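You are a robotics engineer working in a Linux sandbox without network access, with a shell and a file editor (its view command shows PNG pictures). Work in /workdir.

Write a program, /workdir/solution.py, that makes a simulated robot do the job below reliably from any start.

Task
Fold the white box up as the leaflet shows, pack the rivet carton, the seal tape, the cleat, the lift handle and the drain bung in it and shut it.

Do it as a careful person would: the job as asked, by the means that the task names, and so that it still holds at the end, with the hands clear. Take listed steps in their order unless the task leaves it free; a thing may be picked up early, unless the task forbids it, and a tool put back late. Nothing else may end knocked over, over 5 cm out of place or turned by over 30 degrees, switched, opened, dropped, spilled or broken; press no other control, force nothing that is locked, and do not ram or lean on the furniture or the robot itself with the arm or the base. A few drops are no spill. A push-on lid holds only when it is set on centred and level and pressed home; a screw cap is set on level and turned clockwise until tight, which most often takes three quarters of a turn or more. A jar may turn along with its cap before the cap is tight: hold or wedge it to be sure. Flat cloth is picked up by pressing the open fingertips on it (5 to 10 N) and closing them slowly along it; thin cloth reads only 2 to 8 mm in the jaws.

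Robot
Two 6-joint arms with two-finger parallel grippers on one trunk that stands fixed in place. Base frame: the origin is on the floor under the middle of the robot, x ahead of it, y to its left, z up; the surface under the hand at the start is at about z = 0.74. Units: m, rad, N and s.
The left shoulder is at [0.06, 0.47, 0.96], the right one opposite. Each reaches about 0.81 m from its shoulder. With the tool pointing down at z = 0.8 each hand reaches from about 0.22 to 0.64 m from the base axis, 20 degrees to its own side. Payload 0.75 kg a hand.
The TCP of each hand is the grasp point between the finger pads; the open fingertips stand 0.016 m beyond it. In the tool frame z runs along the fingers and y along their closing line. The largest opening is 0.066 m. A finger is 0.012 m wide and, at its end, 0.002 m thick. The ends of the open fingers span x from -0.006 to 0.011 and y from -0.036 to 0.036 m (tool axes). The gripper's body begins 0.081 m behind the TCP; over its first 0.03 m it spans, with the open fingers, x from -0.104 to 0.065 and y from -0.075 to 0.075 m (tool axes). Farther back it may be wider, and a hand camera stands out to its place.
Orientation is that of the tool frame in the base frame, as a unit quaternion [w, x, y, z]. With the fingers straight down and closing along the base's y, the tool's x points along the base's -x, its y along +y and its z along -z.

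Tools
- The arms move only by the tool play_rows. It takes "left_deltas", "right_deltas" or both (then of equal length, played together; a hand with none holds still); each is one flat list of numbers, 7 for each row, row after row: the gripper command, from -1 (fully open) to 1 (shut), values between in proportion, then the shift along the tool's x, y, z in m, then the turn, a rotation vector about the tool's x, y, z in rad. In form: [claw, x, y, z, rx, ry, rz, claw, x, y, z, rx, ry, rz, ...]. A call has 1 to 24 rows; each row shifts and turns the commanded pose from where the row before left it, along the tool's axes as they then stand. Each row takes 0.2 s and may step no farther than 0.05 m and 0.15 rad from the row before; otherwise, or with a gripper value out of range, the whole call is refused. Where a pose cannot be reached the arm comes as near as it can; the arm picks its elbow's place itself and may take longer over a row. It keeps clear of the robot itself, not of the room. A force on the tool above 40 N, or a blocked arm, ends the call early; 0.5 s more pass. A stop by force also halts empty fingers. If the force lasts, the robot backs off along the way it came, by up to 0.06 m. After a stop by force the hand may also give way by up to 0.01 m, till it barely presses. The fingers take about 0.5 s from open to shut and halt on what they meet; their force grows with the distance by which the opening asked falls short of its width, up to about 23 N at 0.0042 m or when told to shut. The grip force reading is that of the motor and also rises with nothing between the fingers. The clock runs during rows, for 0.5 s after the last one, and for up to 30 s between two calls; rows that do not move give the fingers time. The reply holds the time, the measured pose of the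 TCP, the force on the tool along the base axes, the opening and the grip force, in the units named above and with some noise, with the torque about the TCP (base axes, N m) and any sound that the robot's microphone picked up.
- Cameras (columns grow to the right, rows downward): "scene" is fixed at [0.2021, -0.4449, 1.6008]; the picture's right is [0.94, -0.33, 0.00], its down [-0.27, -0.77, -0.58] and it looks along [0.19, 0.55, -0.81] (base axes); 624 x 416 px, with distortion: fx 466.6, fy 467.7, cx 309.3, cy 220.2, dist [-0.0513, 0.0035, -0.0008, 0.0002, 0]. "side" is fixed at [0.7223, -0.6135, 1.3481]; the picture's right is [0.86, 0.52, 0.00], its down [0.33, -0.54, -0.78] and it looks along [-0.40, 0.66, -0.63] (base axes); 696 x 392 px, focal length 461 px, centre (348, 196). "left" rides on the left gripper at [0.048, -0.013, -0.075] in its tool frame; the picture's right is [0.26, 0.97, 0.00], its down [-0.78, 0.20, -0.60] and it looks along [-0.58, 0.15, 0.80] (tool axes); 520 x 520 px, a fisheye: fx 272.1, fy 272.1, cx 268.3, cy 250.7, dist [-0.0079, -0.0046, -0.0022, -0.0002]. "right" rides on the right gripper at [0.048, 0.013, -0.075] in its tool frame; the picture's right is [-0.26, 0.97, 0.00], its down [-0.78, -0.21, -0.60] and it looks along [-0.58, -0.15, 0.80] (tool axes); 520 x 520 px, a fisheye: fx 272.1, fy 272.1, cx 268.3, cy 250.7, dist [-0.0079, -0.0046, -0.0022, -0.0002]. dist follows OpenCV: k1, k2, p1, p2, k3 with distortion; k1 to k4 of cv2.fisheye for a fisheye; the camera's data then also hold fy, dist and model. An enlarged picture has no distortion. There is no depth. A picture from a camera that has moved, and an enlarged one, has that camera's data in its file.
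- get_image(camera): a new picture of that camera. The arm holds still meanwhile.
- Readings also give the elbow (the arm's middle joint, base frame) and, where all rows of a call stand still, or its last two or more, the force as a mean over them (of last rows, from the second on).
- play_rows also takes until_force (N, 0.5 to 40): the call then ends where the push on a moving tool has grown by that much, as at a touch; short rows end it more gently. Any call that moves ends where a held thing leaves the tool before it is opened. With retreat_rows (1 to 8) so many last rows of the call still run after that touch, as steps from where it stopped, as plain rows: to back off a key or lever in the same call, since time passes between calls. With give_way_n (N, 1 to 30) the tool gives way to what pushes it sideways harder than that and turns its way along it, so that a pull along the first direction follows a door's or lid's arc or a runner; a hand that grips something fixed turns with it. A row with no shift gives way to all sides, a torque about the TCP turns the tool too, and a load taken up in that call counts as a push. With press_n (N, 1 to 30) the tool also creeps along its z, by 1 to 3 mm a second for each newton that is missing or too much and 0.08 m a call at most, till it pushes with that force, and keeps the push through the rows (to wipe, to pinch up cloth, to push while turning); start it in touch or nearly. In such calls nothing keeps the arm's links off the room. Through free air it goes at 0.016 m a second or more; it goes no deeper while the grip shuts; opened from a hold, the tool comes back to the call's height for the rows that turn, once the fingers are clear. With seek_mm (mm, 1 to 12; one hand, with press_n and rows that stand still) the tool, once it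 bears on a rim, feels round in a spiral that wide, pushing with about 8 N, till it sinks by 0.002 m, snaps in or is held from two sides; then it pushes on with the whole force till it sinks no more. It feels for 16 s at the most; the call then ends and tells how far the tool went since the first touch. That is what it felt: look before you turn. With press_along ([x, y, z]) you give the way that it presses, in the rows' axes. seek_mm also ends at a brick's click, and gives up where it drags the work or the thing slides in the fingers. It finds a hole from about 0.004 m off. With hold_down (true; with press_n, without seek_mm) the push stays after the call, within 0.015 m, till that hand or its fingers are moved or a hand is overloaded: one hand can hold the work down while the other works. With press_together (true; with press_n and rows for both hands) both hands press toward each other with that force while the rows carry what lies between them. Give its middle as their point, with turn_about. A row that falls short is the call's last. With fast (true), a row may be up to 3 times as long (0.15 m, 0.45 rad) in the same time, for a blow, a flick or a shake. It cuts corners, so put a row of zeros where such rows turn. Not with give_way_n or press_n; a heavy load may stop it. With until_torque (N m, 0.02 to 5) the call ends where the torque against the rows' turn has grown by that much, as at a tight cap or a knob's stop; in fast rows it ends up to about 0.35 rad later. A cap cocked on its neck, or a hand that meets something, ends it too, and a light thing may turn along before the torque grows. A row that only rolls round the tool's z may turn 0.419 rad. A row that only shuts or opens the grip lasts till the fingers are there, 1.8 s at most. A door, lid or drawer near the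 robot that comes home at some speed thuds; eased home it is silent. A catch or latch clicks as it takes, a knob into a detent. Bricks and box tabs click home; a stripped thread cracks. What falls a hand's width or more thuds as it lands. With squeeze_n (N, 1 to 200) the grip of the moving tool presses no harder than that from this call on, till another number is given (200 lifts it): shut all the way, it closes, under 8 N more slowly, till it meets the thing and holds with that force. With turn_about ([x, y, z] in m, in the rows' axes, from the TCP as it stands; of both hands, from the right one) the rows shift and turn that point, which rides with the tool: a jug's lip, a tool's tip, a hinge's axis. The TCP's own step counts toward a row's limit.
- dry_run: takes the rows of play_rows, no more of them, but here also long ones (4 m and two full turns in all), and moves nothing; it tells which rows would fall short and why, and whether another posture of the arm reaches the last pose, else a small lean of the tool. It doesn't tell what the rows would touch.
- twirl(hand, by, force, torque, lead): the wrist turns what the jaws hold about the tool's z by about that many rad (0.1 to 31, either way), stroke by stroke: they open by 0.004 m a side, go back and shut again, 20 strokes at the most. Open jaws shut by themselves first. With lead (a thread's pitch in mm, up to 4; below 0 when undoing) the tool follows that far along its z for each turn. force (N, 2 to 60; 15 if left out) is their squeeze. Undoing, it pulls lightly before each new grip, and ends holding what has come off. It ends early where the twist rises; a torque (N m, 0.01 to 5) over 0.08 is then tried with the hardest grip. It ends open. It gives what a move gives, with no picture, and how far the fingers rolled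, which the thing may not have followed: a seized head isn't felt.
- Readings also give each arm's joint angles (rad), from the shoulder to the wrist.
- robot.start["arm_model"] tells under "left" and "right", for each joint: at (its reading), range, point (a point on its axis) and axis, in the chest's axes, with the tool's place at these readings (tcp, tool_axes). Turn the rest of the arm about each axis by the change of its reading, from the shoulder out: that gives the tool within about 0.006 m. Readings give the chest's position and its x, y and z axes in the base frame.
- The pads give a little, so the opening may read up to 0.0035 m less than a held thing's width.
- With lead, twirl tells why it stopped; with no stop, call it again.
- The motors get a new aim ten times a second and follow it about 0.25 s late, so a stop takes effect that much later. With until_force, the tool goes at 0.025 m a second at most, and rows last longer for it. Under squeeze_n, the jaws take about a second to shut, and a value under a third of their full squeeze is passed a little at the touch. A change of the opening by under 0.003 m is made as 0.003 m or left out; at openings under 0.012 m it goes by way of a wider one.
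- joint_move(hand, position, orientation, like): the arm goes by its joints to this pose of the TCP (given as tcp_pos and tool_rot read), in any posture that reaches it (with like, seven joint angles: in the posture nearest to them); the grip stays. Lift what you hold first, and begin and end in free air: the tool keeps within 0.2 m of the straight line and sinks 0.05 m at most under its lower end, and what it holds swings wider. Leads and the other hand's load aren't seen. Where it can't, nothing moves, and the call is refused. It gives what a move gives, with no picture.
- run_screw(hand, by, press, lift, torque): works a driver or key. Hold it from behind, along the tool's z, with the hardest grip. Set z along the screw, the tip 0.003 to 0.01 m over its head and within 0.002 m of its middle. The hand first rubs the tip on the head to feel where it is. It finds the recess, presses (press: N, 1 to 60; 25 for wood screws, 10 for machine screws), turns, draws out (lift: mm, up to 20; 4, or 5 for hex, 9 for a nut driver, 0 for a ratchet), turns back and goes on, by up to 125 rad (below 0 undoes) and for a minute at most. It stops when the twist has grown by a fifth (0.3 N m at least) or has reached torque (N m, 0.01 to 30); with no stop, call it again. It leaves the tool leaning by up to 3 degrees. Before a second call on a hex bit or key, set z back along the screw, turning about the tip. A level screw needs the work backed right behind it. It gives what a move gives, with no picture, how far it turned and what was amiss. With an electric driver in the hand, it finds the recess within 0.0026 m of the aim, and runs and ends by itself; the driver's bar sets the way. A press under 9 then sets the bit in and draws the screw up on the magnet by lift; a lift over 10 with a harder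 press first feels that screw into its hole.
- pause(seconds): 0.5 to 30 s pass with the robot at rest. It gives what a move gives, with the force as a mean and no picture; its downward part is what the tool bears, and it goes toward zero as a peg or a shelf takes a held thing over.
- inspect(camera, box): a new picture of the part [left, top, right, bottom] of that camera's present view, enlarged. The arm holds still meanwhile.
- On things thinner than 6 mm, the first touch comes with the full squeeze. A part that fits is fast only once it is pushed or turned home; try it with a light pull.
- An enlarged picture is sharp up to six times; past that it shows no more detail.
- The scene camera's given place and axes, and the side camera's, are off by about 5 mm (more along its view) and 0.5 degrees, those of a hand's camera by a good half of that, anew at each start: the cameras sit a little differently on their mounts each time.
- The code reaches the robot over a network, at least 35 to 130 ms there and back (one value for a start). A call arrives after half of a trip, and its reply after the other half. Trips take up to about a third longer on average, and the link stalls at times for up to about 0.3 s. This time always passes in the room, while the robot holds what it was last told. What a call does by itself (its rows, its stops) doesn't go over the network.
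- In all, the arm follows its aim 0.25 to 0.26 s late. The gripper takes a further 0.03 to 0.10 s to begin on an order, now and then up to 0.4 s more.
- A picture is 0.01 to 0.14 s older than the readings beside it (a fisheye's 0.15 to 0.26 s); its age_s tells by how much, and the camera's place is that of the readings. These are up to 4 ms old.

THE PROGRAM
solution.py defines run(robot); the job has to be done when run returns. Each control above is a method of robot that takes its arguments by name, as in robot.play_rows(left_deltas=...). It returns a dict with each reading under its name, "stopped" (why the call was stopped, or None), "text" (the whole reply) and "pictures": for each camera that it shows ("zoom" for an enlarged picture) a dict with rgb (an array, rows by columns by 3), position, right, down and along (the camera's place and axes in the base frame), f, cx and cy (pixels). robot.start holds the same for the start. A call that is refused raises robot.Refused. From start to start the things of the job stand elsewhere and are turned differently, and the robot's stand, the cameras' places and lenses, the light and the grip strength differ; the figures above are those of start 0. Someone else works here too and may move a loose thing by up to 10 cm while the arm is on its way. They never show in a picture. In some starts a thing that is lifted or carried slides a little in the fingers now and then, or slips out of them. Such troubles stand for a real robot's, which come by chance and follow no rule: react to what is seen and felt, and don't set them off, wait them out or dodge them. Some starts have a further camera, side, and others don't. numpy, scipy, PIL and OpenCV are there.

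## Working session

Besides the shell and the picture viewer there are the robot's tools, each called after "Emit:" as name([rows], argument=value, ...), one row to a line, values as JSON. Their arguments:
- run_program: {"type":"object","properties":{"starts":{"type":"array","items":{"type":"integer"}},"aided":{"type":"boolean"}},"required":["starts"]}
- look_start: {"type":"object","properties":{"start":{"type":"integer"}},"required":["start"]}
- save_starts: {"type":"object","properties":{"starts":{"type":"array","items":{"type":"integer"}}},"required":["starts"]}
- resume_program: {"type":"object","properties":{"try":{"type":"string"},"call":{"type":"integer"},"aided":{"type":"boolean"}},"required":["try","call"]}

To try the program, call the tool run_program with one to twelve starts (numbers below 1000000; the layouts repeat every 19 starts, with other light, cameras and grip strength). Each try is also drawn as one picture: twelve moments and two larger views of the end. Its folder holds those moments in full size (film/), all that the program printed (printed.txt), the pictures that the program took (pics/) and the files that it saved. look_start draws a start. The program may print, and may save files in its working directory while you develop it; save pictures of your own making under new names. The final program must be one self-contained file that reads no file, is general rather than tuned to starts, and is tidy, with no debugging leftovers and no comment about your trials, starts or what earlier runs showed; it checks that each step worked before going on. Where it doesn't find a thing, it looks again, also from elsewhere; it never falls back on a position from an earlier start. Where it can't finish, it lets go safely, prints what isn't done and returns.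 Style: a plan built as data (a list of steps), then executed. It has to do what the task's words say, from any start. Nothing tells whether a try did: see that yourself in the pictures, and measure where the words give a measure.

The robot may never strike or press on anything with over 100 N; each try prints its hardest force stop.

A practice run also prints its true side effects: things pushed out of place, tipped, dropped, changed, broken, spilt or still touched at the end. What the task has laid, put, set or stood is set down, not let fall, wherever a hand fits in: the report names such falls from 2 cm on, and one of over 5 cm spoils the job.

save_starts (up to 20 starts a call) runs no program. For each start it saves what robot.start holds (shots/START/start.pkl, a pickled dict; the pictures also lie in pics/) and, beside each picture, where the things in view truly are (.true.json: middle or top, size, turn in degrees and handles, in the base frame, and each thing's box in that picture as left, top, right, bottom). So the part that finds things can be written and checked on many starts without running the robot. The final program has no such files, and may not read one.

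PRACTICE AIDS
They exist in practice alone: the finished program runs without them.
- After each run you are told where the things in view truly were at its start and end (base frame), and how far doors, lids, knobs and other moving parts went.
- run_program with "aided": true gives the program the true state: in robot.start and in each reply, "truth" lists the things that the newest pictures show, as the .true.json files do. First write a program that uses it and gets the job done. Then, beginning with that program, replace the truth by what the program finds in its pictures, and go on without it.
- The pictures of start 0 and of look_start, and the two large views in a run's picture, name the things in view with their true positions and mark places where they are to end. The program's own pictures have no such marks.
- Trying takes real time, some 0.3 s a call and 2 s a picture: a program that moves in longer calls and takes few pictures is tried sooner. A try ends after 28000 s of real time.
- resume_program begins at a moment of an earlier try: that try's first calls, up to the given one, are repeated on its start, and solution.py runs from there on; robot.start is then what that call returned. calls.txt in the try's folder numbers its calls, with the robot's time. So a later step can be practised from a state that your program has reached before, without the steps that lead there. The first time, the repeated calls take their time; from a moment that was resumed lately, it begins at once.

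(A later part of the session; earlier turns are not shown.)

```bash
cd /workdir && sed -n 1,420p /tmp/dev_ctx16/job.py
```

```text
# ---------------------------------------------------------------- the job
PARK = {"left": Goal([0.26, 0.42, 1.05], DOWN, OPEN), "right": Goal([0.27, -0.40, 1.03], DOWN, OPEN)}
ROLLED = {"front": 90, "top": 81, "inner": 99}
# Where the hands look from: place, lean, its heading, the camera's side. First round the blank, then over the table.
ROUND_BLANK = {
    "left": [((0, 0.10, 0.20), 0, 0, 180), ((0, 0.12, 0.15), 30, -60, 110), ((0.04, 0.04, 0.14), 30, 20, 120),
             ((0, 0, 0.14), 10, -45, 60), ((-0.05, 0.04, 0.14), 30, -140, 100), ((0, -0.02, 0.18), 10, 120, 220)],
    "right": [((0, -0.24, 0.20), 5, 90, 230), ((0, -0.16, 0.14), 35, 70, 270), ((0.05, -0.20, 0.13), 35, 10, 240),
              ((0, -0.12, 0.13), 50, 70, 150), ((-0.05, -0.18, 0.13), 35, 140, 300), ((0, -0.24, 0.12), 10, 60, 280)]}
OVER_TABLE = {
    "left": [((0.46, 0.08, 0.17), 10, -45, 140)],
    "right": [((0.47, -0.08, 0.17), 15, 45, 100), ((0.55, -0.20, 0.17), 10, 30, 190), ((0.35, -0.22, 0.17), 0, 0, 180)]}


class Job:
    def __init__(self, robot):
        self.rig, self.box, self.taken_at, self.attempt = Rig(robot), None, {}, 0
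        self.things = {entry[0]: Thing(*entry) for entry in THINGS}

    # ------------------------------------------------------------ looking
    def tour(self, hand, stations, origin=(0, 0)):
        views = []
        for place, tilt, heading, side in stations:
            goal = Goal(np.add([*origin, TABLE], place), aim(lean(tilt, heading), x=level(side)), OPEN)
            self.rig.move(speed=0.2, rest=2, **{hand: self.rig.way(hand, self.rig.goal[hand], goal)})
            views.append(self.rig.look(hand))
            self.rig.learn_trim(hand)
        return views

    def survey(self):
        """Find the blank, calibrate arms and cameras on it, and find what else is on the table."""
        rig = self.rig
        rig.move(speed=0.2, **PARK)
        fixed, own = [rig.look(name) for name in rig.lenses if name not in HANDS], []
        rough = find_blank(fixed + [View(rig.robot.start["pictures"]["left"], "left")], [0.4, 0.1], 0.3,
                           np.radians(np.arange(-180, 180, 5)))[1]
        for h, farthest in zip(HANDS, (0.25, 0.16)):
            origin = np.clip(rough.t[:2, 3], (0.34, 0.05), (0.40, farthest))
            views = self.tour(h, ROUND_BLANK[h], origin) + self.tour(h, OVER_TABLE[h])
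            rig.cal.mount[h] = find_mount(views, rig.cal.mount[h])
            rig.move(speed=0.2, **{h: PARK[h]})
            own += views
        box, used = rig.cal.add(fixed + own, rough)
        require(min(map(used.count, HANDS)) >= 3, "the blank was not seen well")
        for view in own:
            rig.place(view)
        self.box, overhead = box, Overhead(own)
        self.note_things(overhead)
        rig.ground.survey(overhead, box, self.loose_things())

    def loose_things(self, but=None):
        return [t for t in self.things.values() if t.t is not None and t is not but]

    def note_things(self, overhead):
        for thing in self.things.values():
            score, t = thing.find(overhead, (0.48, -0.12), 0.3)
            thing.t = t if score > SEEN else None
            note_thing(thing, score, t)

    def pictures(self, hands, margin):
        balls = box_balls(self.box)[:, :3]
        middle = (balls.min(0) + balls.max(0)) / 2
        radius = np.linalg.norm(balls - middle, axis=1).max() + margin
        return [self.rig.look(name) if name in HANDS else self.rig.look(name, middle, radius)
                for name in self.rig.lenses if name in hands or name not in HANDS]

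    def watch(self, *hands, shift=0.012, loose=None):
        """Fit the box to new pictures from the fixed cameras and these hands; gives the pictures."""
        box, views = self.box.copy(), self.pictures(hands, shift)
        matched, sought = locate(box, views, shift, loose or {})
        compare(box, views, matched, sought, loose)
        require(matched.sum() > max(60, 0.3 * sought.sum()), "the box is not seen where it should be")
        self.box = box
        return views

    def find_box(self, creases):
        """Look for the box with both hands, from one side after another. A wing that was not yet turned cannot be square."""
        loose = {name: (-30 if "ear" in name else -4, min(self.box[name] + 55, 100) if "wing" in name else 100)
                 for name in creases}
        for heading in (0, 50, -50):
            x, y = np.clip(self.box.t[:2, 3], (0.3, 0.05), (0.42, 0.3))
            self.tour("left", [((x, y + 0.1, 0.25), 15, -60, 150 + heading)])
            self.tour("right", [((x, y - 0.22, 0.2), 30, 70, 250 + heading)])
            with contextlib.suppress(Trouble):
                return self.watch(*HANDS, shift=0.13, loose=loose)
        raise Trouble("the box was not found")

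    # ------------------------------------------------------------ small moves
    def local(self, hand):
        """The fingertips in the box's axes (mm)."""
        return (self.rig.tip(hand)[:3, 3] - [*self.box.t[:2, 3], TABLE]) @ rz(self.box.yaw) * 1000

    def go(self, hand, goal, above=0.0):
        """Travel to a place in free air; the other hand gives way if it is idle."""
        rig, other = self.rig, self.rig.goal[OTHER[hand]]
        if other.gap > 0.02 and not other.push.any() and rig.rooms(**rig.goal | {hand: goal})["the other arm"] < 0.02:
            rig.travel(OTHER[hand], PARK[OTHER[hand]], box_balls(self.box))
        rig.travel(hand, goal.but(UP * above, push=(0, 0, 0)), box_balls(self.box))

    def go_alone(self, hand, goal):
        self.park(OTHER[hand])
        self.go(hand, goal)

    def park(self, *hands):
        for h in hands or HANDS:
            if np.linalg.norm(self.rig.goal[h].p - PARK[h].p) > 0.01:
                self.go(h, PARK[h])

    def press(self, **goals):
        for h, goal in goals.items():
            self.go(h, goal, 0.012)
            self.rig.settle(h, 0.002, tries=2)
        self.rig.move(speed=0.04, **goals)

    def hold(self, goal):
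        if np.linalg.norm(goal.p - self.rig.goal["right"].p) > 0.012:
            self.press(right=goal)

    def lift(self, *hands, by=0.05):
        self.rig.move(rest=1, **{h: [self.rig.here(h), self.rig.here(h).but(UP * by)] for h in hands})

    def take(self, hand, goal, gap, thick=BOARD):
        """Come in with open jaws and shut them on board of that thickness."""
        self.rig.move(speed=0.07, **{hand: goal.but(gap=gap)})
        require(np.linalg.norm(self.rig.miss(hand)) < 0.009, "the fingers met something")
        self.rig.settle(hand, 0.002, tries=2)
        self.rig.move(rest=2, **{hand: goal})
        require(0.3 * thick < self.rig.gap(hand) < thick + 0.003, "the fingers missed the board")

    def let_go(self, hand, gap, back=0.04):
        rig = self.rig
        here = rig.here(hand).but(gap=gap)
        rig.move(rest=1, **{hand: [here] * 3 + [rig.past_deck(hand, backed(here, k * back)) for k in (0.5, 1)]})

    def hold_tray(self):
        if np.linalg.norm(wall_grip(self.box).p - self.rig.goal["right"].p) > 0.02:
            self.go("right", backed(wall_grip(self.box), 0.055, 0.04))
            self.watch("right")
            self.take("right", wall_grip(self.box), 0.04, 3 * BOARD)
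            self.rig.move(right=self.rig.goal["right"].but(push=-4 * UP))

    def leave_tray(self):
        if np.linalg.norm(wall_grip(self.box).p - self.rig.goal["right"].p) < 0.02:
            self.let_go("right", 0.03, 0.06)

    # ------------------------------------------------------------ making room
    def best_place(self, paths, things, rising, needed, wanted=0.006):
        """The place for the box, near where it lies, that leaves most room."""
        rig, now = self.rig, np.array([*self.box.t[:2, 3], self.box.yaw])
        states = [self.box] + [self.box.copy({rising: angle}) for angle in (20, 40) if rising]
        shape = np.unique(np.vstack([box_balls(box.put(0, 0, 0), 0.015) for box in states]), axis=0)

        def merit(p, least):
            cost, balls = 0.012 * np.linalg.norm((p - now) * [1, 1, 0.15]), shape.copy()
            balls[:, :2] = shape[:, :2] @ rz(p[2])[:2, :2].T + p[:2]
            clear = min(rig.ground.room(balls), off_deck(balls))
            room = wanted if p is now else min(wanted, clear - 0.003, 5 * clear)
            if rising:
                room = min(room, off_deck(balls) - 0.009)
            for thing in things:
                room = min(room, 0.2 * (cdist(balls[:, :2], thing.t[None, :2, 3]).min() - 0.06))
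            for path in paths(self.box.put(*p)) if room - cost > least else ():
                room = min(room, rig.room(**path)) if room - cost > least else room
            return room - cost

        stay = merit(now, -1)
        best = max(stay + 0.002, needed), now
        if stay < 0.001:
            grid = list(itertools.product(np.arange(0.30, 0.47, 0.03), np.arange(0.06, 0.31, 0.04), (-0.4, -0.2, 0, 0.2)))
            steps = np.array(list(itertools.product((-1, 0, 1), repeat=3))) * [0.01, 0.014, 0.07]
            for k in range(3):
                for p in best[1] + steps / k if k else np.array(grid):
                    best = max(best, (merit(p, best[0]), p), key=first)
            note_place(stay, best, paths)
        return self.box.put(*best[1])

    def make_room(self, paths, things=(), rising=None, needed=-1):
        """Bring the box to where there is room for the hands' paths, for taking these things and for a rising panel."""
        for attempt in range(7):
            step = difference(self.best_place(paths, things, rising, needed).t, self.box.t)
            length = np.linalg.norm(step * [1, 1, 1, 0, 0, 0.15])
            if length < 0.008:
                return
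            way = [self.box.put(*(self.box.t[:2, 3] + k * step[:2]), self.box.yaw + k * step[5]) for k in np.linspace(0, 1, 6)]
            sides = [s for s in SIDES if self.box[SIDES[s]] > 75]
            self.leave_tray()
            self.drag(way, sides) if sides else self.slide(way, length, 5 + 1.5 * attempt)

    def slide(self, way, length, force):
        """Slide the flat blank with both hands pressing on it, as far as they have room; it follows them only in part."""
        rig = self.rig
        for count in (6, 4, 3):
            pads = {h: rig.roomiest({h: [pad(box, h, u, v, tilt, skew) for box in way[:count]]} for v in vs for skew in (0, -20, 20)
                                    for tilt in (20, 32, 44) for u in (0, -60, 70))[h]
                    for h, vs in zip(HANDS, ((150, 40), (-155, -100)))}
            if rig.room(**pads) > -0.002:
                break
        self.press(**{h: pads[h][0] for h in HANDS})
        for h in HANDS:
            rig.learn_fingers(h)
        print("   fingers", *[round(rig.cal.fingers[h][2, 3] * 1000, 1) for h in HANDS])
        drag = {h: force * unit(pads[h][-1].p - pads[h][0].p) for h in HANDS}
        rig.move(speed=0.14, **{h: [g.but(0.08 * (g.p - pads[h][0].p), push=g.push + drag[h]) for g in pads[h][1:]] for h in HANDS})
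        self.box = way[count // 2]
        self.lift(*HANDS, by=0.08)
        self.watch(*HANDS, shift=0.025 + 0.55 * length)

    def drag(self, way, sides):
        """Move the box by one of its upright sides."""
        self.park("right")
        paths = ([side_grip(box, s, tilt).but(gap=0.034) for box in way] for tilt in (0, 20) for s in sides)
        path = self.rig.roomiest({"left": [backed(p[0], 0.05)] + p + [backed(p[-1], 0.05)]} for p in paths)["left"]
        self.go("left", path[0])
        self.take("left", path[1].but(gap=0), 0.034)
        self.rig.move(left=[g.but(UP * 0.001, gap=0) for g in path[1:-1]])
        self.box = way[-1]
        self.let_go("left", 0.034, 0.09)
        self.watch("left", shift=0.025)

    # ------------------------------------------------------------ folding
    def fold_side(self, s):
        if self.box[SIDES[s]] < 3:
            self.start_side(s)
        if self.box[SIDES[s]] < 14:
            self.wedge_side(s)
        if self.box[SIDES[s]] < 82:
            self.raise_side(s)

    def start_side(self, s):
        """Pinch the side's front ear by its edges and roll it up, so that the side stays off the table."""
        rig, name = self.rig, SIDES[s]
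        self.make_room(lambda box: [{"left": [ear_pinch(box, s, 105, -166, 50, 0)] + ear_roll(box, s, (25, 48))},
                                    side_hands(box, s)], rising=name)
        self.park("right")
        self.go("left", ear_pinch(self.box, s, 105, -166, 50, 0), 0.014)
        self.watch("left")
        box, slit = self.box, (102.3, 103.4, 101.2)[self.attempt % 3]
        rig.move(speed=0.03, left=ear_pinch(box, s, 105, -164, 50, 0))
        rig.creep("left", [ear_pinch(box, s, slit, v, 50, 0) for v in (-158, -153, -149, -145, -141, -136, -130)])
        rig.move(speed=0.03, left=ear_pinch(box, s, slit, -129.5, 50))
        show("notch", "left")
        rig.move(speed=0.06, rest=3, left=[ear_pinch(box, s, 104).but(gap=0.028)] * 2 + ear_roll(box, s, [5], 8)
                 + ear_roll(box, s, (12, 24, 36, 48), 17))
        show("roll", "left"), peek(r=0, cams=["left"])
        rig.move(speed=0.06, rest=1, left=ear_roll(box, s, [38], 10) + ear_roll(box, s, [28])
                 + [ear_roll(box, s, [22])[0].but(gap=0.048)])
        self.box[name] = 20
        self.go("left", side_push(self.box, s, 20, 20), 0.05)
        self.watch("left", shift=0.045, loose={name: (0, 40)})
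        require(self.box[name] > 1, "the side did not come off the table")

    def wedge_side(self, s):
        """Bend the side up far enough for an upright finger to push it."""
        rig, name, start = self.rig, SIDES[s], self.box[SIDES[s]]
        self.make_room(lambda box: [{"left": [side_wedge(box, s, start, 8), side_wedge(box, s, 50)], "right": front_pins(box)[0]}])
        box = self.box
        self.press(left=side_wedge(box, s, start, 8, 0, -2), right=front_pins(box)[0])
        rig.move(speed=0.03, rest=3, left=[side_wedge(box, s, start, 0, 9, -2)]
                 + [side_wedge(box, s, a, 0, 10, 4) for a in np.linspace(start, 52, 5)])
        show("wedge"), peek(r=0, cams=["left"])
        rig.move(left=[side_wedge(box, s, 25), side_wedge(box, s, 25, 25)])
        self.box[name] = 22
        self.lift("left")
        self.watch("left", shift=0.025, loose={name: (0, 40)})
        require(self.box[name] > 12, "the side did not bend up")

    def raise_side(self, s):
        """Push the side over, well past upright, so that it springs back to upright."""
        rig, name, start = self.rig, SIDES[s], min(self.box[SIDES[s]], 80)
        self.make_room(lambda box: [side_hands(box, s)], rising=name)
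        self.go("left", side_push(self.box, s, start, 12), 0.04)
        self.hold(front_pins(self.box)[0])
        rig.move(speed=0.07, left=[side_push(self.box, s, start, 12)]
                 + [side_push(self.box, s, a) for a in np.linspace(start, 155, 10)])
        for angle in range(159, 176, 4):
            u, _, z = self.local("left")
            if np.degrees(np.arctan2(z - 3.3, abs(u) - 68.5)) < 147:
                rig.move(rest=2, left=side_push(self.box, s, angle))
        rig.wait(2)
        show("over", "left"), peek()
        rig.move(speed=0.08, left=[side_push(self.box, s, a, 4) for a in (125, 105, 86)] + [side_push(self.box, s, 70, 10)])
        self.box[name] = 87
        self.lift("left", by=0.07)
        self.watch("left", loose={name: (10, 120), ear_name(s, -1): (-50, 10), ear_name(s, 1): (-50, 10)})
        require(self.box[name] > 80, "the side does not stay up")

    def fold_ear(self, s, end):
        rig, name = self.rig, ear_name(s, end)

        def hands(box):
            path = ear_turn(box, s, end, np.linspace(box[name], 155, 10))
            return rig.roomiest({"left": [path[0].but(gap=0.036)] + path, "right": goal} for goal in front_pins(box))

        if self.box[name] < 75:
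            self.make_room(lambda box: [hands(box)])
            self.hold(hands(self.box)["right"])
            opened, *path = hands(self.box)["left"]
            self.go("left", opened, 0.035)
            self.take("left", path[0], 0.036)
            rig.move(speed=0.07, rest=12, left=path)
            rig.move(speed=0.07, left=ear_turn(self.box, s, end, (140, 120, 105, 90)))
            self.box[name] = 88
            self.let_go("left", 0.025, 0.07)
            self.watch("left", loose={name: (-30, 120)})
        require(self.box[name] > 70, "the ear does not stay in")

    def raise_front(self):
        """Lift the box by a side, get a finger under the front wall, press the floor down and push the wall up."""
        rig = self.rig
        if self.box["front"] < 40:
            self.make_room(lambda box: [{"left": side_grip(box, 1), "right": wall_lift(box, 25, 64, -17)},
                                        {"left": floor_pin(box), "right": [wall_lift(box, a) for a in (25, 60, 100)]}])
            side = side_grip(self.box, 1)
            self.park("right")
            self.go("left", backed(side, 0.05, 0.034))
            self.take("left", side, 0.034)
            self.go("right", wall_lift(self.box, 25, 64, -17))
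            rig.move(left=side.but(UP * 0.06))
            rig.move(right=[wall_lift(self.box, 25, 30, -17), wall_lift(self.box, 25)])
            rig.move(left=side.but(UP * 0.02))
            self.let_go("left", 0.03, 0.05)
            self.press(left=floor_pin(self.box))
            self.box = self.box.copy({"front": 16, "top": 8, "inner": 6})
            self.watch("left", shift=0.03, loose={"front": (0, 40)})
            require(self.box["front"] > 8, "the finger is not under the front wall")
            rig.move(speed=0.06, rest=18, right=[wall_lift(self.box, a) for a in range(30, 101, 10)])
            rig.move(right=[wall_lift(self.box, a) for a in range(90, 20, -15)] + [wall_lift(self.box, 25, 50, 15)])
            self.box = self.box.copy({"front": 52, "top": 0, "inner": 0})
            self.lift("left", by=0.08)
            self.watch("left", loose={"front": (0, 90)})
        require(self.box["front"] > 38, "the front wall does not stay up")

    def roll_front(self):
        """Lead the inner wall over the top and pinch the double wall shut."""
        rig = self.rig
        if self.box["front"] < 80:
            self.make_room(lambda box: [{"left": floor_pin(box), "right": roll_path(box)[:1] + roll_path(box)[1::5]},
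                                        {"right": [wall_pinch(box, 5, 15, 30), wall_pinch(box, -12, 35, 36)]}])
            self.press(left=floor_pin(self.box))
            self.go("right", roll_path(self.box)[0])
            self.watch("left")
            rig.move(speed=0.05, right=roll_path(self.box))
            self.box = self.box.copy({"front": 52, "top": 56, "inner": 36})
            rig.move(right=rig.goal["right"].but(push=(0, 0, 0)))
            rig.settle("right", 0.002, (0, 0, 1), 2)
            show("rolled", "right"), peek(0, -60, 0.13)
            self.lift("left", by=0.1)
            self.park("left")
            rig.move(right=wall_pinch(self.box, 5, 15, 32).but(0.005 * UP))
            self.pinch_front()
        require(self.box["front"] > 80, "the front wall sprang back")
        self.box = self.box.copy(ROLLED)

    def pinch_front(self):
        """Shut the jaws on the double wall and ease off while bearing down, so that the tabs find their slots."""
        rig = self.rig
        rig.move(right=wall_pinch(self.box, -12, 35, 34))
        rig.settle("right", 0.003, tries=2)
        show("tilted", "right"), peek(0, -60, 0.13)
        rig.move(rest=5, right=wall_pinch(self.box, -12, 35, 0))
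        show("shut", "right"), peek(0, -60, 0.13)
        require(rig.gap("right") < 0.016, "the double wall did not shut")
        rocking = [wall_pinch(self.box, tilt, 35, 0).but(push=-8 * UP) for tilt in (-3, -1, -1, -3, -5, -7, -8, -7, -5)]
        rig.move(rest=2, right=rocking[-1])
        for squeeze in (12, 8, 5, 3):
            rig.move(rest=6, squeeze=squeeze, right=rocking[-1])
            if rig.reply["right_gripper_force"] > squeeze + 4:
                rig.move(rest=3, squeeze=squeeze, right=rocking)
                print("    rocked", squeeze, rig.reply["right_gripper_force"])
        self.box = self.box.copy(ROLLED)
        self.let_go("right", 0.04, 0.09)
        self.watch("right", shift=0.02, loose={"front": (30, 95)})

    def lock_front(self):
        """Press the wall's top till both tabs have clicked, and then press it level."""
        def press_ridge(u, force):
            self.park("right")
            self.press(**self.rig.roomiest({"left": ridge_press(self.box, u, tilt, force)} for tilt in (4, 12, 20)))
            show("ridge", "left"), peek(0, -60, 0.13)

        self.roll_front()
        for press in ((0, 9), (-55, 14), (50, 14), (0, 24)):
            if self.rig.clicks < 2:
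                press_ridge(*press)
        if self.rig.clicks < 2:
            self.go_alone("right", wall_pinch(self.box, -12, 35, 34).but(0.07 * UP))
            self.pinch_front()
            press_ridge(0, 14)
        require(self.rig.clicks >= 2, "the tabs did not click")
        press_ridge(0, 19)
        self.box.lock()
        self.park("left")

    def stand_lid(self):
        """Tip the tray so that the flap comes off the table, and lift the lid by it till the back wall's crease gives."""
        rig = self.rig

        def paths(box):
            flap = flap_turn(pitched(box, 19), [(0, 0, 0)])[0]
            return [{"right": [wall_grip(box), wall_grip(pitched(box, 22))], "left": [backed(flap, 0.04, 0.064), flap]},
                    {"right": wall_grip(box), "left": flap_turn(box, [(35, 0, 0), (60, 7, 0), (90, 14, 0)])}]

        if self.box["back"] < 28:
            self.make_room(paths, rising="back")
            self.hold_tray()
            flat, back = self.box, self.box["back"]
            rig.move(rest=1, right=[wall_grip(pitched(flat, a)).but(push=-3 * UP) for a in (7, 15, 22)])
            self.box = pitched(flat, 20)
            self.go("left", backed(flap_turn(self.box, [(back, 0, 0)])[0], 0.04, 0.064))
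            self.watch("left", loose={"back": (back - 12, back + 12)})
            self.take("left", flap_turn(self.box, [self.box.lid_angles])[0], 0.064)
            steps = [(pitched(self.box, 19 - 19 * k), (35 * k, 0, 0)) for k in (0.33, 0.66, 1)]
            rig.move(right=[wall_grip(box).but(push=-4 * UP) for box, _ in steps],
                     left=[flap_turn(box, [angles])[0] for box, angles in steps])
            self.box = pitched(self.box, 0)
            rig.move(rest=12, left=flap_turn(self.box, np.linspace((35, 0, 0), (90, 14, 0), 6)))
            rig.move(left=flap_turn(self.box, np.linspace((90, 14, 0), (45, 0, 0), 5)))
            self.box["back"] = 40
```

```bash
cd /workdir && sed -n 420,690p /tmp/dev_ctx16/job.py
```

```text
            self.box["back"] = 40
            self.let_go("left", 0.05)
            self.watch("left", loose={"back": (0, 80)})
        require(self.box["back"] > 26, "the lid does not stay off the table")

    def fold_wing(self, s):
        """Turn the wing in by its faces."""
        rig, name = self.rig, SIDES[s] + " wing"

        def path(box, count):
            return wing_turn(box, s, np.linspace(box[name], 138, count))

        if self.box[name] < 60:
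            self.make_room(lambda box: [{"right": wall_grip(box), "left": [backed(path(box, 1)[0], 0.05, 0.05)] + path(box, 4)}])
            self.hold_tray()
            self.go("left", backed(path(self.box, 1)[0], 0.05, 0.05))
            self.watch("left", loose={"back": (20, 65)})
            self.take("left", path(self.box, 1)[0], 0.05)
            rig.move(speed=0.07, rest=8, left=path(self.box, 9))
            rig.move(speed=0.07, left=wing_turn(self.box, s, (120, 105, 90, 78)))
            self.box[name] = 75
            self.let_go("left", 0.025, 0.06)
            self.watch("left", loose={"back": (20, 65), name: (0, 110)})
        require(self.box[name] > 55, "the wing does not stay up")

    def crease_wing(self, s):
        """Pinch the wing down on the lid, rolling the hand so that nothing has to slide; it springs back to square."""
        rig, name = self.rig, SIDES[s] + " wing"

        def path(box):
            return wing_pinch(box, s, ((74, 38), (95, 24), (116, 4), (132, -12), (143, -18), (165, 0)))

        self.fold_wing(s)
        if self.box[name] < 88:
            self.make_room(lambda box: [{"right": wall_grip(box), "left": [backed(path(box)[0], 0.105, OPEN)] + path(box)[::2]}])
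            self.hold_tray()
            self.go("left", backed(path(self.box)[0], 0.105, OPEN))
            self.watch("left", loose={"back": (20, 65)})
            rig.move(speed=0.07, left=path(self.box)[0].but(gap=OPEN))
            rig.settle("left", 0.002, tries=2)
            rig.move(speed=0.05, rest=14, left=path(self.box)[:1] * 2 + path(self.box))
            show(name, "left"), peek(0, 100, 0.16, w=80)
            rig.move(speed=0.07, left=wing_pinch(self.box, s, ((145, 8), (125, 17), (105, 25), (85, 32)), 8))
            self.box[name] = 93
            self.let_go("left", OPEN, 0.105)
            self.watch("left", loose={"back": (20, 65), name: (50, 110)})
        require(self.box[name] >= 88, "the wing does not stay square")

    def fold_flap(self):
        """Turn the flap up by its faces. It stays short of square: its spring is what holds the lid shut."""
        rig = self.rig

        def path(box, count):
            return flap_turn(box, np.linspace(box.lid_angles, (35, 0, 118), count))

        if self.box["flap"] < 55:
            self.make_room(lambda box: [{"right": wall_grip(box), "left": [backed(path(box, 1)[0], 0.04, 0.05)] + path(box, 4)}])
            self.hold_tray()
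            self.go("left", backed(path(self.box, 1)[0], 0.04, 0.05))
            self.watch("left", loose={"back": (15, 65)})
            self.take("left", path(self.box, 1)[0], 0.05)
            rig.move(rest=12, left=path(self.box, 9))
            rig.move(left=flap_turn(self.box, np.linspace((35, 0, 118), (42, 0, 66), 5)))
            self.box["flap"] = 66
            self.let_go("left", 0.03)
            self.watch("left", loose={"back": (10, 80), "flap": (0, 110)})
        self.leave_tray()
        require(self.box["flap"] > 50, "the flap does not stay up")

    # ------------------------------------------------------------ packing
    def ready_tray(self):
        """Bring the tray within the right hand's reach, if there is room for it."""
        self.make_room(lambda box: [slot_reach(box, "right", thing) for thing in self.things.values()],
                       self.loose_things(), needed=-0.004)
        self.park()

    def seek_thing(self, thing, near=None):
        """Look for a thing where it should be, then all over the table; tells whether it was seen."""
        if near is not None and self.look_at(thing, near):
            return True
        views = []
        for h in HANDS:
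            self.park()
            views += self.tour(h, OVER_TABLE[h])
        self.note_things(Overhead(views))
        return thing.t is not None and self.look_at(thing, thing.t[:3, 3])

    def look_at(self, thing, near):
        (hand, goal), = self.rig.roomiest({h: look_down(h, near, tilt)} for tilt in (0, 20, 40) for h in HANDS[::-1]).items()
        self.go_alone(hand, goal)
        return self.sight(thing, hand, near)

    def sight(self, thing, hand, near):
        score, t = thing.find(Overhead([self.rig.look(hand)]), near, 0.12)
        thing.t = t if score > thing.sure else None
        note_thing(thing, score, t)
        return score > thing.sure

    def pack(self, name):
        rig, thing = self.rig, self.things[name]
        for _ in range(8):
            require(thing.t is not None or self.seek_thing(thing), f"the {name} was not found")
            rig.ground.mark(self.loose_things())
            self.make_room(lambda box: [rig.roomiest(slot_reach(box, h, thing) for h in HANDS)], [thing])
            rig.ground.mark(self.loose_things(but=thing))
            planned, (hand, grip, place) = thing.t, Packer(rig, self.box, thing).plan()
            print("   plan", hand, grip, in_tray(self.box, place))
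            hover = backed(grasp(thing, planned, *grip), 0.05, OPEN).but(UP * np.interp(grip[1], [-56, -20], [0.11, 0.04]))
            self.go_alone(hand, hover)
            if not self.sight(thing, hand, planned[:3, 3]):
                require(self.seek_thing(thing, planned[:3, 3]), f"the {name} was not found")
                self.go_alone(hand, hover)
            if thing.align(planned):
                self.shift(thing, hand, grip, place)
                if in_tray(self.box, thing.t):
                    del self.things[name]
                    return
        raise Trouble(f"the {name} could not be held")

    def shift(self, thing, hand, grip, place):
        """Take a thing and set it down at a place; if it is lost on the way, see where it went."""
        rig, width, squeeze = self.rig, thing.width(grip[0]), thing.squeeze
        take, drop = grasp(thing, thing.t, *grip), grasp(thing, place, *grip[:2], 0, *grip[3:]).but(gap=0)
        drawn = len(grip) > 3
        lift = UP * (0.001 if drawn else CARRY)

        def held():
            return bool(0.4 * width < rig.gap(hand) < width + (0.024 if drawn else 0.012))

        def lower(goal):
            rig.settle(hand, 0.0015, tries=2, squeeze=squeeze)
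            rig.move(speed=0.05, squeeze=squeeze, **{hand: goal})
            for _ in range(2):
                if rig.miss(hand)[2] < -0.003 and rig.reply[hand + "_ft_force"][2] < 6:
                    rig.settle(hand, axes=UP, tries=1, squeeze=squeeze)

        rig.move(**{hand: take.but(UP * 0.028)})
        lower(take)
        show("take", hand)
        require(rig.miss(hand)[2] > -0.007, "the fingers met something")
        rig.move(rest=7, squeeze=squeeze, **{hand: take.but(gap=0)})
        self.taken_at[hand], rig.lost_at = take, take.p
        show("shut", hand)
        for path in ([take.but(lift, gap=0)], rig.detour(hand, take.but(lift), drop.but(lift))):
            if held():
                rig.move(speed=0.12, squeeze=squeeze, **{hand: path})
        if held() and in_tray(self.box, place):
            slot = inv(self.box.t) @ place
            self.watch(hand, shift=0.035)
            place = self.box.t @ slot
            drop = grasp(thing, place, *grip[:2]).but(gap=0)
            rig.move(squeeze=squeeze, **{hand: drop.but(UP * CARRY)})
        if held():
            lower(drop)
        show("drop", hand)
        arrived = held()
        del self.taken_at[hand]
        here = rig.here(hand).but(gap=min(rig.gap(hand) + 0.007, OPEN))
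        rig.move(**{hand: [here] * 4 + [here.but(UP * (drop.p[2] + CARRY - here.p[2]))]})
        thing.t = place
        if not arrived:
            thing.fell()
            if not self.seek_thing(thing, rig.lost_at):
                require(in_tray(self.box, pose(rig.lost_at, DOWN), 0.03), f"the {thing.name} was lost")
                thing.t = self.box.t

    # ------------------------------------------------------------ shutting
    def shut_box(self):
        if self.box["back"] + self.box["lid"] < 170:
            self.shut_lid()
        self.park("right")
        views = self.watch("left", shift=0.025, loose=dict.fromkeys(("back", "lid"), (0, 95)))
        require(self.box["back"] + self.box["lid"] >= 170, "the lid does not stay shut")
        require(not any(splayed(self.box, views, side + " wing") for side in SIDES.values()), "a wing sticks out")

    def shut_lid(self):
        """Raise the back wall, fold the lid down with the wings inside, tuck the flap in and press the lid home."""
        rig = self.rig

        def lid_angle():
            _, v, z = self.local("left")
            return np.degrees(np.arctan2(76.5 - v, z - 50.6)) + 1.5

        def paths(box):
            return [{"left": lid_raise(box)[::3], "right": from_front(box, -100, 40)},
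                    {"left": [lid_push(box, a, 90) for a in (60, 84)],
                     "right": [flap_push(box, 60, 66, 10), from_front(box, -62, 62)]}]

        rig.ground.mark(self.loose_things())
        if self.box["lid"] < 20:  # a lid that is bent already leaves no room for taking the tray by a side
            self.make_room(paths)
        self.go("right", from_front(self.box, -100, 40).but(gap=0.05), 0.08)
        self.go("left", lid_raise(self.box)[0])
        self.watch(*HANDS, loose={"back": (15, 70)})
        box = self.box
        rig.move(right=[from_front(box, *place) for place in ((-100, 100), (-100, 40), (-80, 40))])
        self.box = box.copy({"back": 50, "lid": 38})
        rig.move(speed=0.08, left=lid_raise(box))
        rig.move(speed=0.04, left=[lid_push(box, *step) for step in np.linspace((max(box["lid"], 30), 60), (60, 90), 4)])
        show(f"lid {lid_angle():.0f}"), peek(r=0, cams=["right"])
        require(lid_angle() > 53, "the wings did not go in")
        rig.move(right=[from_front(box, -105, z) for z in (50, 115)])
        lid = lid_angle()
        rig.move(right=flap_push(box, lid, box["flap"], 10))
        rig.settle("right", 0.002, tries=2)
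        show(f"ready {lid:.0f}"), peek(r=0, cams=["right"])
        rig.move(speed=0.04, right=[flap_push(box, lid, a) for a in (box["flap"], 82, 98)])
        show("tuck"), peek(r=0, cams=["right"])
        rig.move(speed=0.03, left=lid_push(box, 70, 90, 1), right=from_front(box, -63, 69))
        show("entry"), peek(r=0, cams=["right"])
        for place in ((-61, 60), (-55, 64), (-50, 65), (-45, 66)):  # a flap that lands on the wall is pushed off inwards
            rig.move(speed=0.02, left=lid_push(box, 78, 90, 1), right=from_front(box, *place))
            show(f"over {lid_angle():.1f}"), peek(r=0, cams=["right"])
            if lid_angle() > 76:
                break
        require(lid_angle() > 76, "the flap does not clear the wall")
        rig.move(speed=0.03, left=lid_push(box, 84, 90, 5), right=from_front(box, -74, 62))
        show(f"in {lid_angle():.0f}"), peek(r=0, cams=["right"])
        require(lid_angle() > 80, "the flap did not go in")
        rig.move(right=[from_front(box, -110, 75), from_front(box, -150, 120).but(gap=0.06)])
        rig.move(speed=0.04, rest=10, left=lid_push(box, 90, 90, 16))
        show("down", "left"), peek(r=0, cams=["right"])
        self.box = box.copy({"back": 88, "lid": 92, "flap": 88})
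        self.lift("left", by=0.14)
        rig.wait(3)

    # ------------------------------------------------------------ when a step has failed
    def stand_back(self):
        """Set down what is held, let go and take the hands away."""
        rig = self.rig
        for h in HANDS:
            with contextlib.suppress(Trouble):
                if h in self.taken_at:
                    back = self.taken_at.pop(h).but(gap=0)
                    above = rig.goal[h].but(UP * max(back.p[2] + CARRY - rig.goal[h].p[2], 0))
                    rig.move(squeeze=7, **{h: [above] + rig.detour(h, above, back.but(UP * CARRY)) + [back]})
            with contextlib.suppress(Trouble):
                if np.linalg.norm(rig.goal[h].p - PARK[h].p) > 0.01:
                    self.let_go(h, min(rig.gap(h) + 0.016, OPEN), 0.06)
        if self.box:
            self.box = pitched(self.box, 0)
            self.park()


FRONT, LID = list(ROLLED), ["back", "lid", "flap"]
# Each step: what it is, how it is done and with what, and the creases that it may have moved if it fails.
PLAN = [
    ("find the blank and the things", Job.survey, (), []),
    *[(f"fold the {SIDES[s]} side up", Job.fold_side, (s,), [SIDES[s], ear_name(s, -1), ear_name(s, 1)]) for s in (1, -1)],
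    *[(f"fold the {ear_name(*ear)} in", Job.fold_ear, ear, [ear_name(*ear)]) for ear in ((-1, 1), (1, 1), (1, -1), (-1, -1))],
    ("raise the front wall", Job.raise_front, (), ["front"]),
    ("roll the inner wall over", Job.roll_front, (), FRONT),
    ("press the tabs home", Job.lock_front, (), FRONT),
    ("lift the lid off the table", Job.stand_lid, (), ["back"]),
    *[(f"{verb} the {SIDES[s]} wing", step, (s,), ["back", SIDES[s] + " wing"])
      for s in (1, -1) for verb, step in (("fold", Job.fold_wing), ("crease", Job.crease_wing))],
    ("fold the flap", Job.fold_flap, (), LID),
    ("bring the tray near the things", Job.ready_tray, (), []),
    *[(f"pack the {entry[0]}", Job.pack, entry[:1], []) for entry in THINGS],
    ("shut the lid", Job.shut_box, (), LID),
    ("take the hands away", Job.park, (), []),
]
```

```bash
cd /workdir && sed -n 1,130p /tmp/dev_ctx16/moves.py; cat dev/x5.py dev/x6.py dev/mk.py
```

```text
# ---------------------------------------------------------------- the hands' moves, in the box's own axes
SIDES = {-1: "near", 1: "far"}
CARRY = 0.085


def lean(degrees, heading):
    """The fingers' direction: down, and leaning so far towards that heading (degrees)."""
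    a, b = np.radians([degrees, heading])
    return np.array([np.sin(a) * np.cos(b), np.sin(a) * np.sin(b), -np.cos(a)])


def level(heading):
    return lean(90, heading)


def polar(radius, degrees):
    return radius * np.array([np.cos(np.radians(degrees)), np.sin(np.radians(degrees))])


def at(box, place, z, camera, gap, push=(0, 0, 0), finger=None):
    """A goal in the box's axes (mm); with finger, the place is that of the fingertip lying towards that heading."""
    turn, r = rz(box.yaw), aim(z, x=level(camera) if np.isscalar(camera) else camera)
    p = np.array(place, float)
    if finger is not None:
        p -= np.sign(r[:, 1] @ level(finger)) * gap / 2 * r[:, 1]
    return Goal([*box.t[:2, 3], TABLE] + turn @ p / 1000, turn @ r, gap / 1000, turn @ push)


def resting(goal, force):
    """The goal raised so that the fingertips' lowest corner is at its height, pressing down."""
    drop = 0.0055 * abs(goal.r[2, 0]) + (goal.gap / 2 + 0.002) * abs(goal.r[2, 1])
    return goal.but(UP * drop, push=-UP * force)


def pin(box, u, v, tilt, heading, force=10, gap=50, camera=180):
    """Both fingertips press the board to the table."""
    return resting(at(box, (u, v, 3), lean(tilt, heading), heading + camera, gap), force)


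def ear_pinch(box, s, u=105.2, v=-130.5, gap=36, force=5):
    """The jaws across the end of a flat front ear, the inner finger at u, in the slit beside it."""
    return at(box, (s * (u + gap / 2), v, 0 if force else 1), -UP, 90, gap, -force * UP)


def ear_roll(box, s, angles, force=5):
    """The pinched ear turns its side up. The inner finger leans on the table, which adds to the squeeze."""
    return [swung(box, SIDES[s], ear_pinch(box, s), a).but(gap=0.028, push=rz(box.yaw) @ [-0.4 * s, 0, -1] * force)
            for a in angles]


def side_wedge(box, s, angle, clear=0, inward=0, upward=0):
    """The outer finger, slanted, reaches under a side that is barely off the table and carries its edge to angle."""
    u, up = polar(49.5, angle) - polar(49.5, max(box[SIDES[s]], 0))[1] * np.array([0.32, 1])
    return at(box, (s * (101.5 + u + clear), -62, up), lean(18, 90 + 90 * s), -90, 60, (-s * inward, 0, upward), 90 - 90 * s)


def side_push(box, s, angle, clear=0):
    """The outer finger of the open hand behind a side that stands at angle."""
    if angle < 85:
        out, up = polar(np.interp(angle, [20, 50, 85], [44, 42, 48]) + clear, angle) + [1.5, -12]
    else:
        out, up = polar(38 + 2 * s, angle) + polar(1.5 + clear, angle - 90)
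    return at(box, (s * (101.5 + out), -10, max(1.5 + up, 5)), -UP, -90, 60, finger=90 - 90 * s)


def swung(box, name, goal, degrees):
    """The goal carried round a panel's crease."""
    _, points, axes = box.frames()
    pivot, turn = points[INDEX[name]], rotm(axes[INDEX[name]] * np.radians(degrees))
    return goal.but(p=pivot + turn @ (goal.p - pivot), r=turn @ goal.r)


def wall_lift(box, angle, out=0, higher=0):
    """The lower finger of the open hand under the front wall, which stands at angle."""
    v, up = polar(np.interp(angle, [25, 60], [68, 40]), angle) + polar(1.5, angle - 90)
    return at(box, (0, -76.5 - v - out, 1.5 + up + higher), lean(45, 90), 180, 64, finger=-90)


def wall_roll(box, angle, slack):
    """The far finger leads the inner wall over the top, through angle in all; the near one stays outside the wall."""
    up, v = polar(6.9, min(angle, 90)) + polar(37, angle) + polar(1.5 + 2.5 * (angle < 60), angle - 90)
    tilt = np.interp(angle, [100, 160], [25, 17])
    gap = min(max(v + np.interp(angle, [90, 180], [slack, 8]), 30 * (angle < 90)) / np.cos(np.radians(tilt)), 65)
    push = -UP * np.interp(angle, [40, 90, 150], [0, 5, 8])
    return at(box, (0, -76.5 + v, 50.6 + up), lean(tilt, 90), 180, gap, push, finger=90)


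def grip(box, name, u, v, heading, camera, gap=0, above=0):
    """The jaws across a panel's faces; place (mm) and the fingers' heading are those on the flat blank."""
    t = box.frames()[0][INDEX[name]]
    r = aim(level(heading), x=level(heading + 90 * camera))
    return Goal(t[:3, :3] @ [u, v, above] / 1000 + t[:3, 3], t[:3, :3] @ r, gap / 1000)


def ear_name(s, end):
    return SIDES[s] + (" back ear" if end > 0 else " front ear")


def ear_turn(box, s, end, angles):
    name = ear_name(s, end)
    return [grip(box.copy({SIDES[s]: 88, name: a}), name, 127 * s, 114 * end, 90 + 90 * s, -end) for a in angles]


def front_pins(box):
    """Ways for the right hand to hold the blank down by its flat front."""
    return [pin(box, -10, -100, 38, 80, 16), pin(box, -50, -165, 38, 85, 14), pin(box, 70, -165, 32, 80, 14, 0, 90)]


def side_hands(box, s):
    """Where the hands go while a side is pushed over."""
    return {"left": [side_push(box, s, 19, 10), side_push(box, s, 150)], "right": front_pins(box)[0]}


def wall_pinch(box, tilt, aside, gap):
    """The jaws slantwise over the double wall, so that shutting them lifts the inner wall's foot."""
    z = rx(np.radians(tilt)) @ lean(aside, 0)
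    return at(box, (-3, -70 + 0.3 * min(tilt, 0), 7 + 0.1 * aside + 0.2 * abs(tilt)), z, 180, gap)


def pitched(box, degrees):
    """The box tipped up on its front edge."""
    other, edge, turn = box.copy(), np.array([0, -0.078, 0]), rx(np.radians(degrees) - np.arcsin(box.t[2, 1]))
    other.t = box.t @ pose(edge - turn @ edge, turn)
    return other


def wall_grip(box, aside=28, gap=0):
    """The jaws across the double front wall."""
def experiment(j):
    j.step = getattr(j, 'step', 0)
    while j.step < min(len(PLAN), UNTIL):
        what, step, args, creases = PLAN[j.step]
        for attempt in range(TRIES):
            j.attempt = attempt
            try:
                if attempt:
                    j.stand_back()
                    if j.box: j.find_box(creases)
                step(j, *args); break
            except Trouble as e:
                print('  TROUBLE', j.rig.robot.n, what, '-', str(e)[:100], [f.name for f in traceback.extract_tb(e.__traceback__) if hasattr(Job, f.name)])
                if j.box: peek(0, 0, 0.25)
        else: return
        j.step += 1; snap(what)
UNTIL, TRIES = 3, 2
def trial(self, s, pitch=0, tilt=-1.5, shut=12, down=17, inward=7, squeeze=200, skew=0, back=0, v=-129.5, top=12):
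    rig, name = self.rig, SIDES[s]
    self.make_room(lambda box: [{"left": [ear_pinch(box, s, 105, -166, 50, 0)] + ear_roll(box, s, (25, 48))}, side_hands(box, s)], rising=name)
    self.park("right")
    self.go("left", ear_pinch(self.box, s, 105, -166, 50, 0), 0.014)
    self.watch("left")
    box = self.box
    def P(u=105.2, v=-130.5, gap=36, force=5):
        out, b = polar(gap / 2, skew)
        return at(box, (s * (u + out), v - b, 0 if force else 1), lean(pitch, 90), 90 - s * skew, gap, -force * UP)
    def R(a, d, i, b=0): return swung(box, name, P(), a).but(gap=0.028, push=rz(box.yaw) @ [-i * s, -b, -d])
    rig.move(speed=0.03, left=P(105, -164, 50, 0))
    rig.creep("left", [P(102.3, w, 50, 0) for w in (-158, -153, -149, -145, -141, -136, -130)])
    rig.move(speed=0.03, left=swung(box, name, P(102.3, v, 50, shut), tilt))
    rig.move(rest=1, squeeze=squeeze, left=swung(box, name, P(104, force=shut), tilt).but(gap=0.028)); g = rig.gap('left')
    rig.move(speed=0.06, squeeze=squeeze, left=[R(5, (shut + down) / 2, inward / 2, back / 2), R(top, down, inward, back)])
    out = []
    for k in (200, 18, 16, 14, 12, 10, 8, 6, 4):
        if k < 200: rig.move(squeeze=k, left=rig.goal['left'])
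        rig.look('left'); a = true_angle('right side' if s > 0 else 'left side')
        if a < 4: break
        out = out[:1] + [(k, rig.reply['left_gripper_force'], a)]
    z = rig.tip('left')[:3, 2] @ rz(box.yaw)
    res = f"g{g * 1000:.1f}>{rig.gap('left') * 1000:.1f} hand {np.degrees(np.arctan2(s * z[0], -z[2])):.1f} side {out} {truth_line()[:16]} F{np.array(rig.reply['left_ft_force']) @ rz(box.yaw)}"
    rig.move(left=[R(0, 5, 0), R(0, 0, 0).but(gap=0.044)])
    self.lift('left'); self.watch('left', shift=0.045)
    return res
def experiment(self):
    self.lift('left')
    for s, kw in VARIANTS:
        try: print('TRIAL', s, kw, trial(self, s, **kw))
        except Trouble as e:
            print('TRIAL', s, kw, e); self.stand_back(); self.find_box([])
VARIANTS = [(1, k) for k in (dict(tilt=0, shut=5), {}, dict(pitch=-4), dict(pitch=-8), dict(pitch=-14), dict(skew=4), dict(inward=0), dict(inward=14, down=26, top=13), dict(inward=4, down=26), dict(v=-126), dict(v=-126, pitch=-4, skew=3), dict(tilt=-3))] + [(-1, dict(tilt=0, shut=5)), (-1, dict(pitch=-4))]
import sys,base64,glob
exp=sys.argv[1]; st=''
if len(sys.argv)>2: st=base64.b64encode(open(sorted(glob.glob(f'runs/{sys.argv[2]}*/snap_{sys.argv[3]}.pkl'))[0],'rb').read()).decode()
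parts=open('dev/parts.txt').read().split()
src=''.join(open(f'dev/{n}.py').read() for n in parts+['devtools',exp])+f'\nSTATE = "{st}"\n'
compile(src,'s','exec'); open('solution.py','w').write(src)
```

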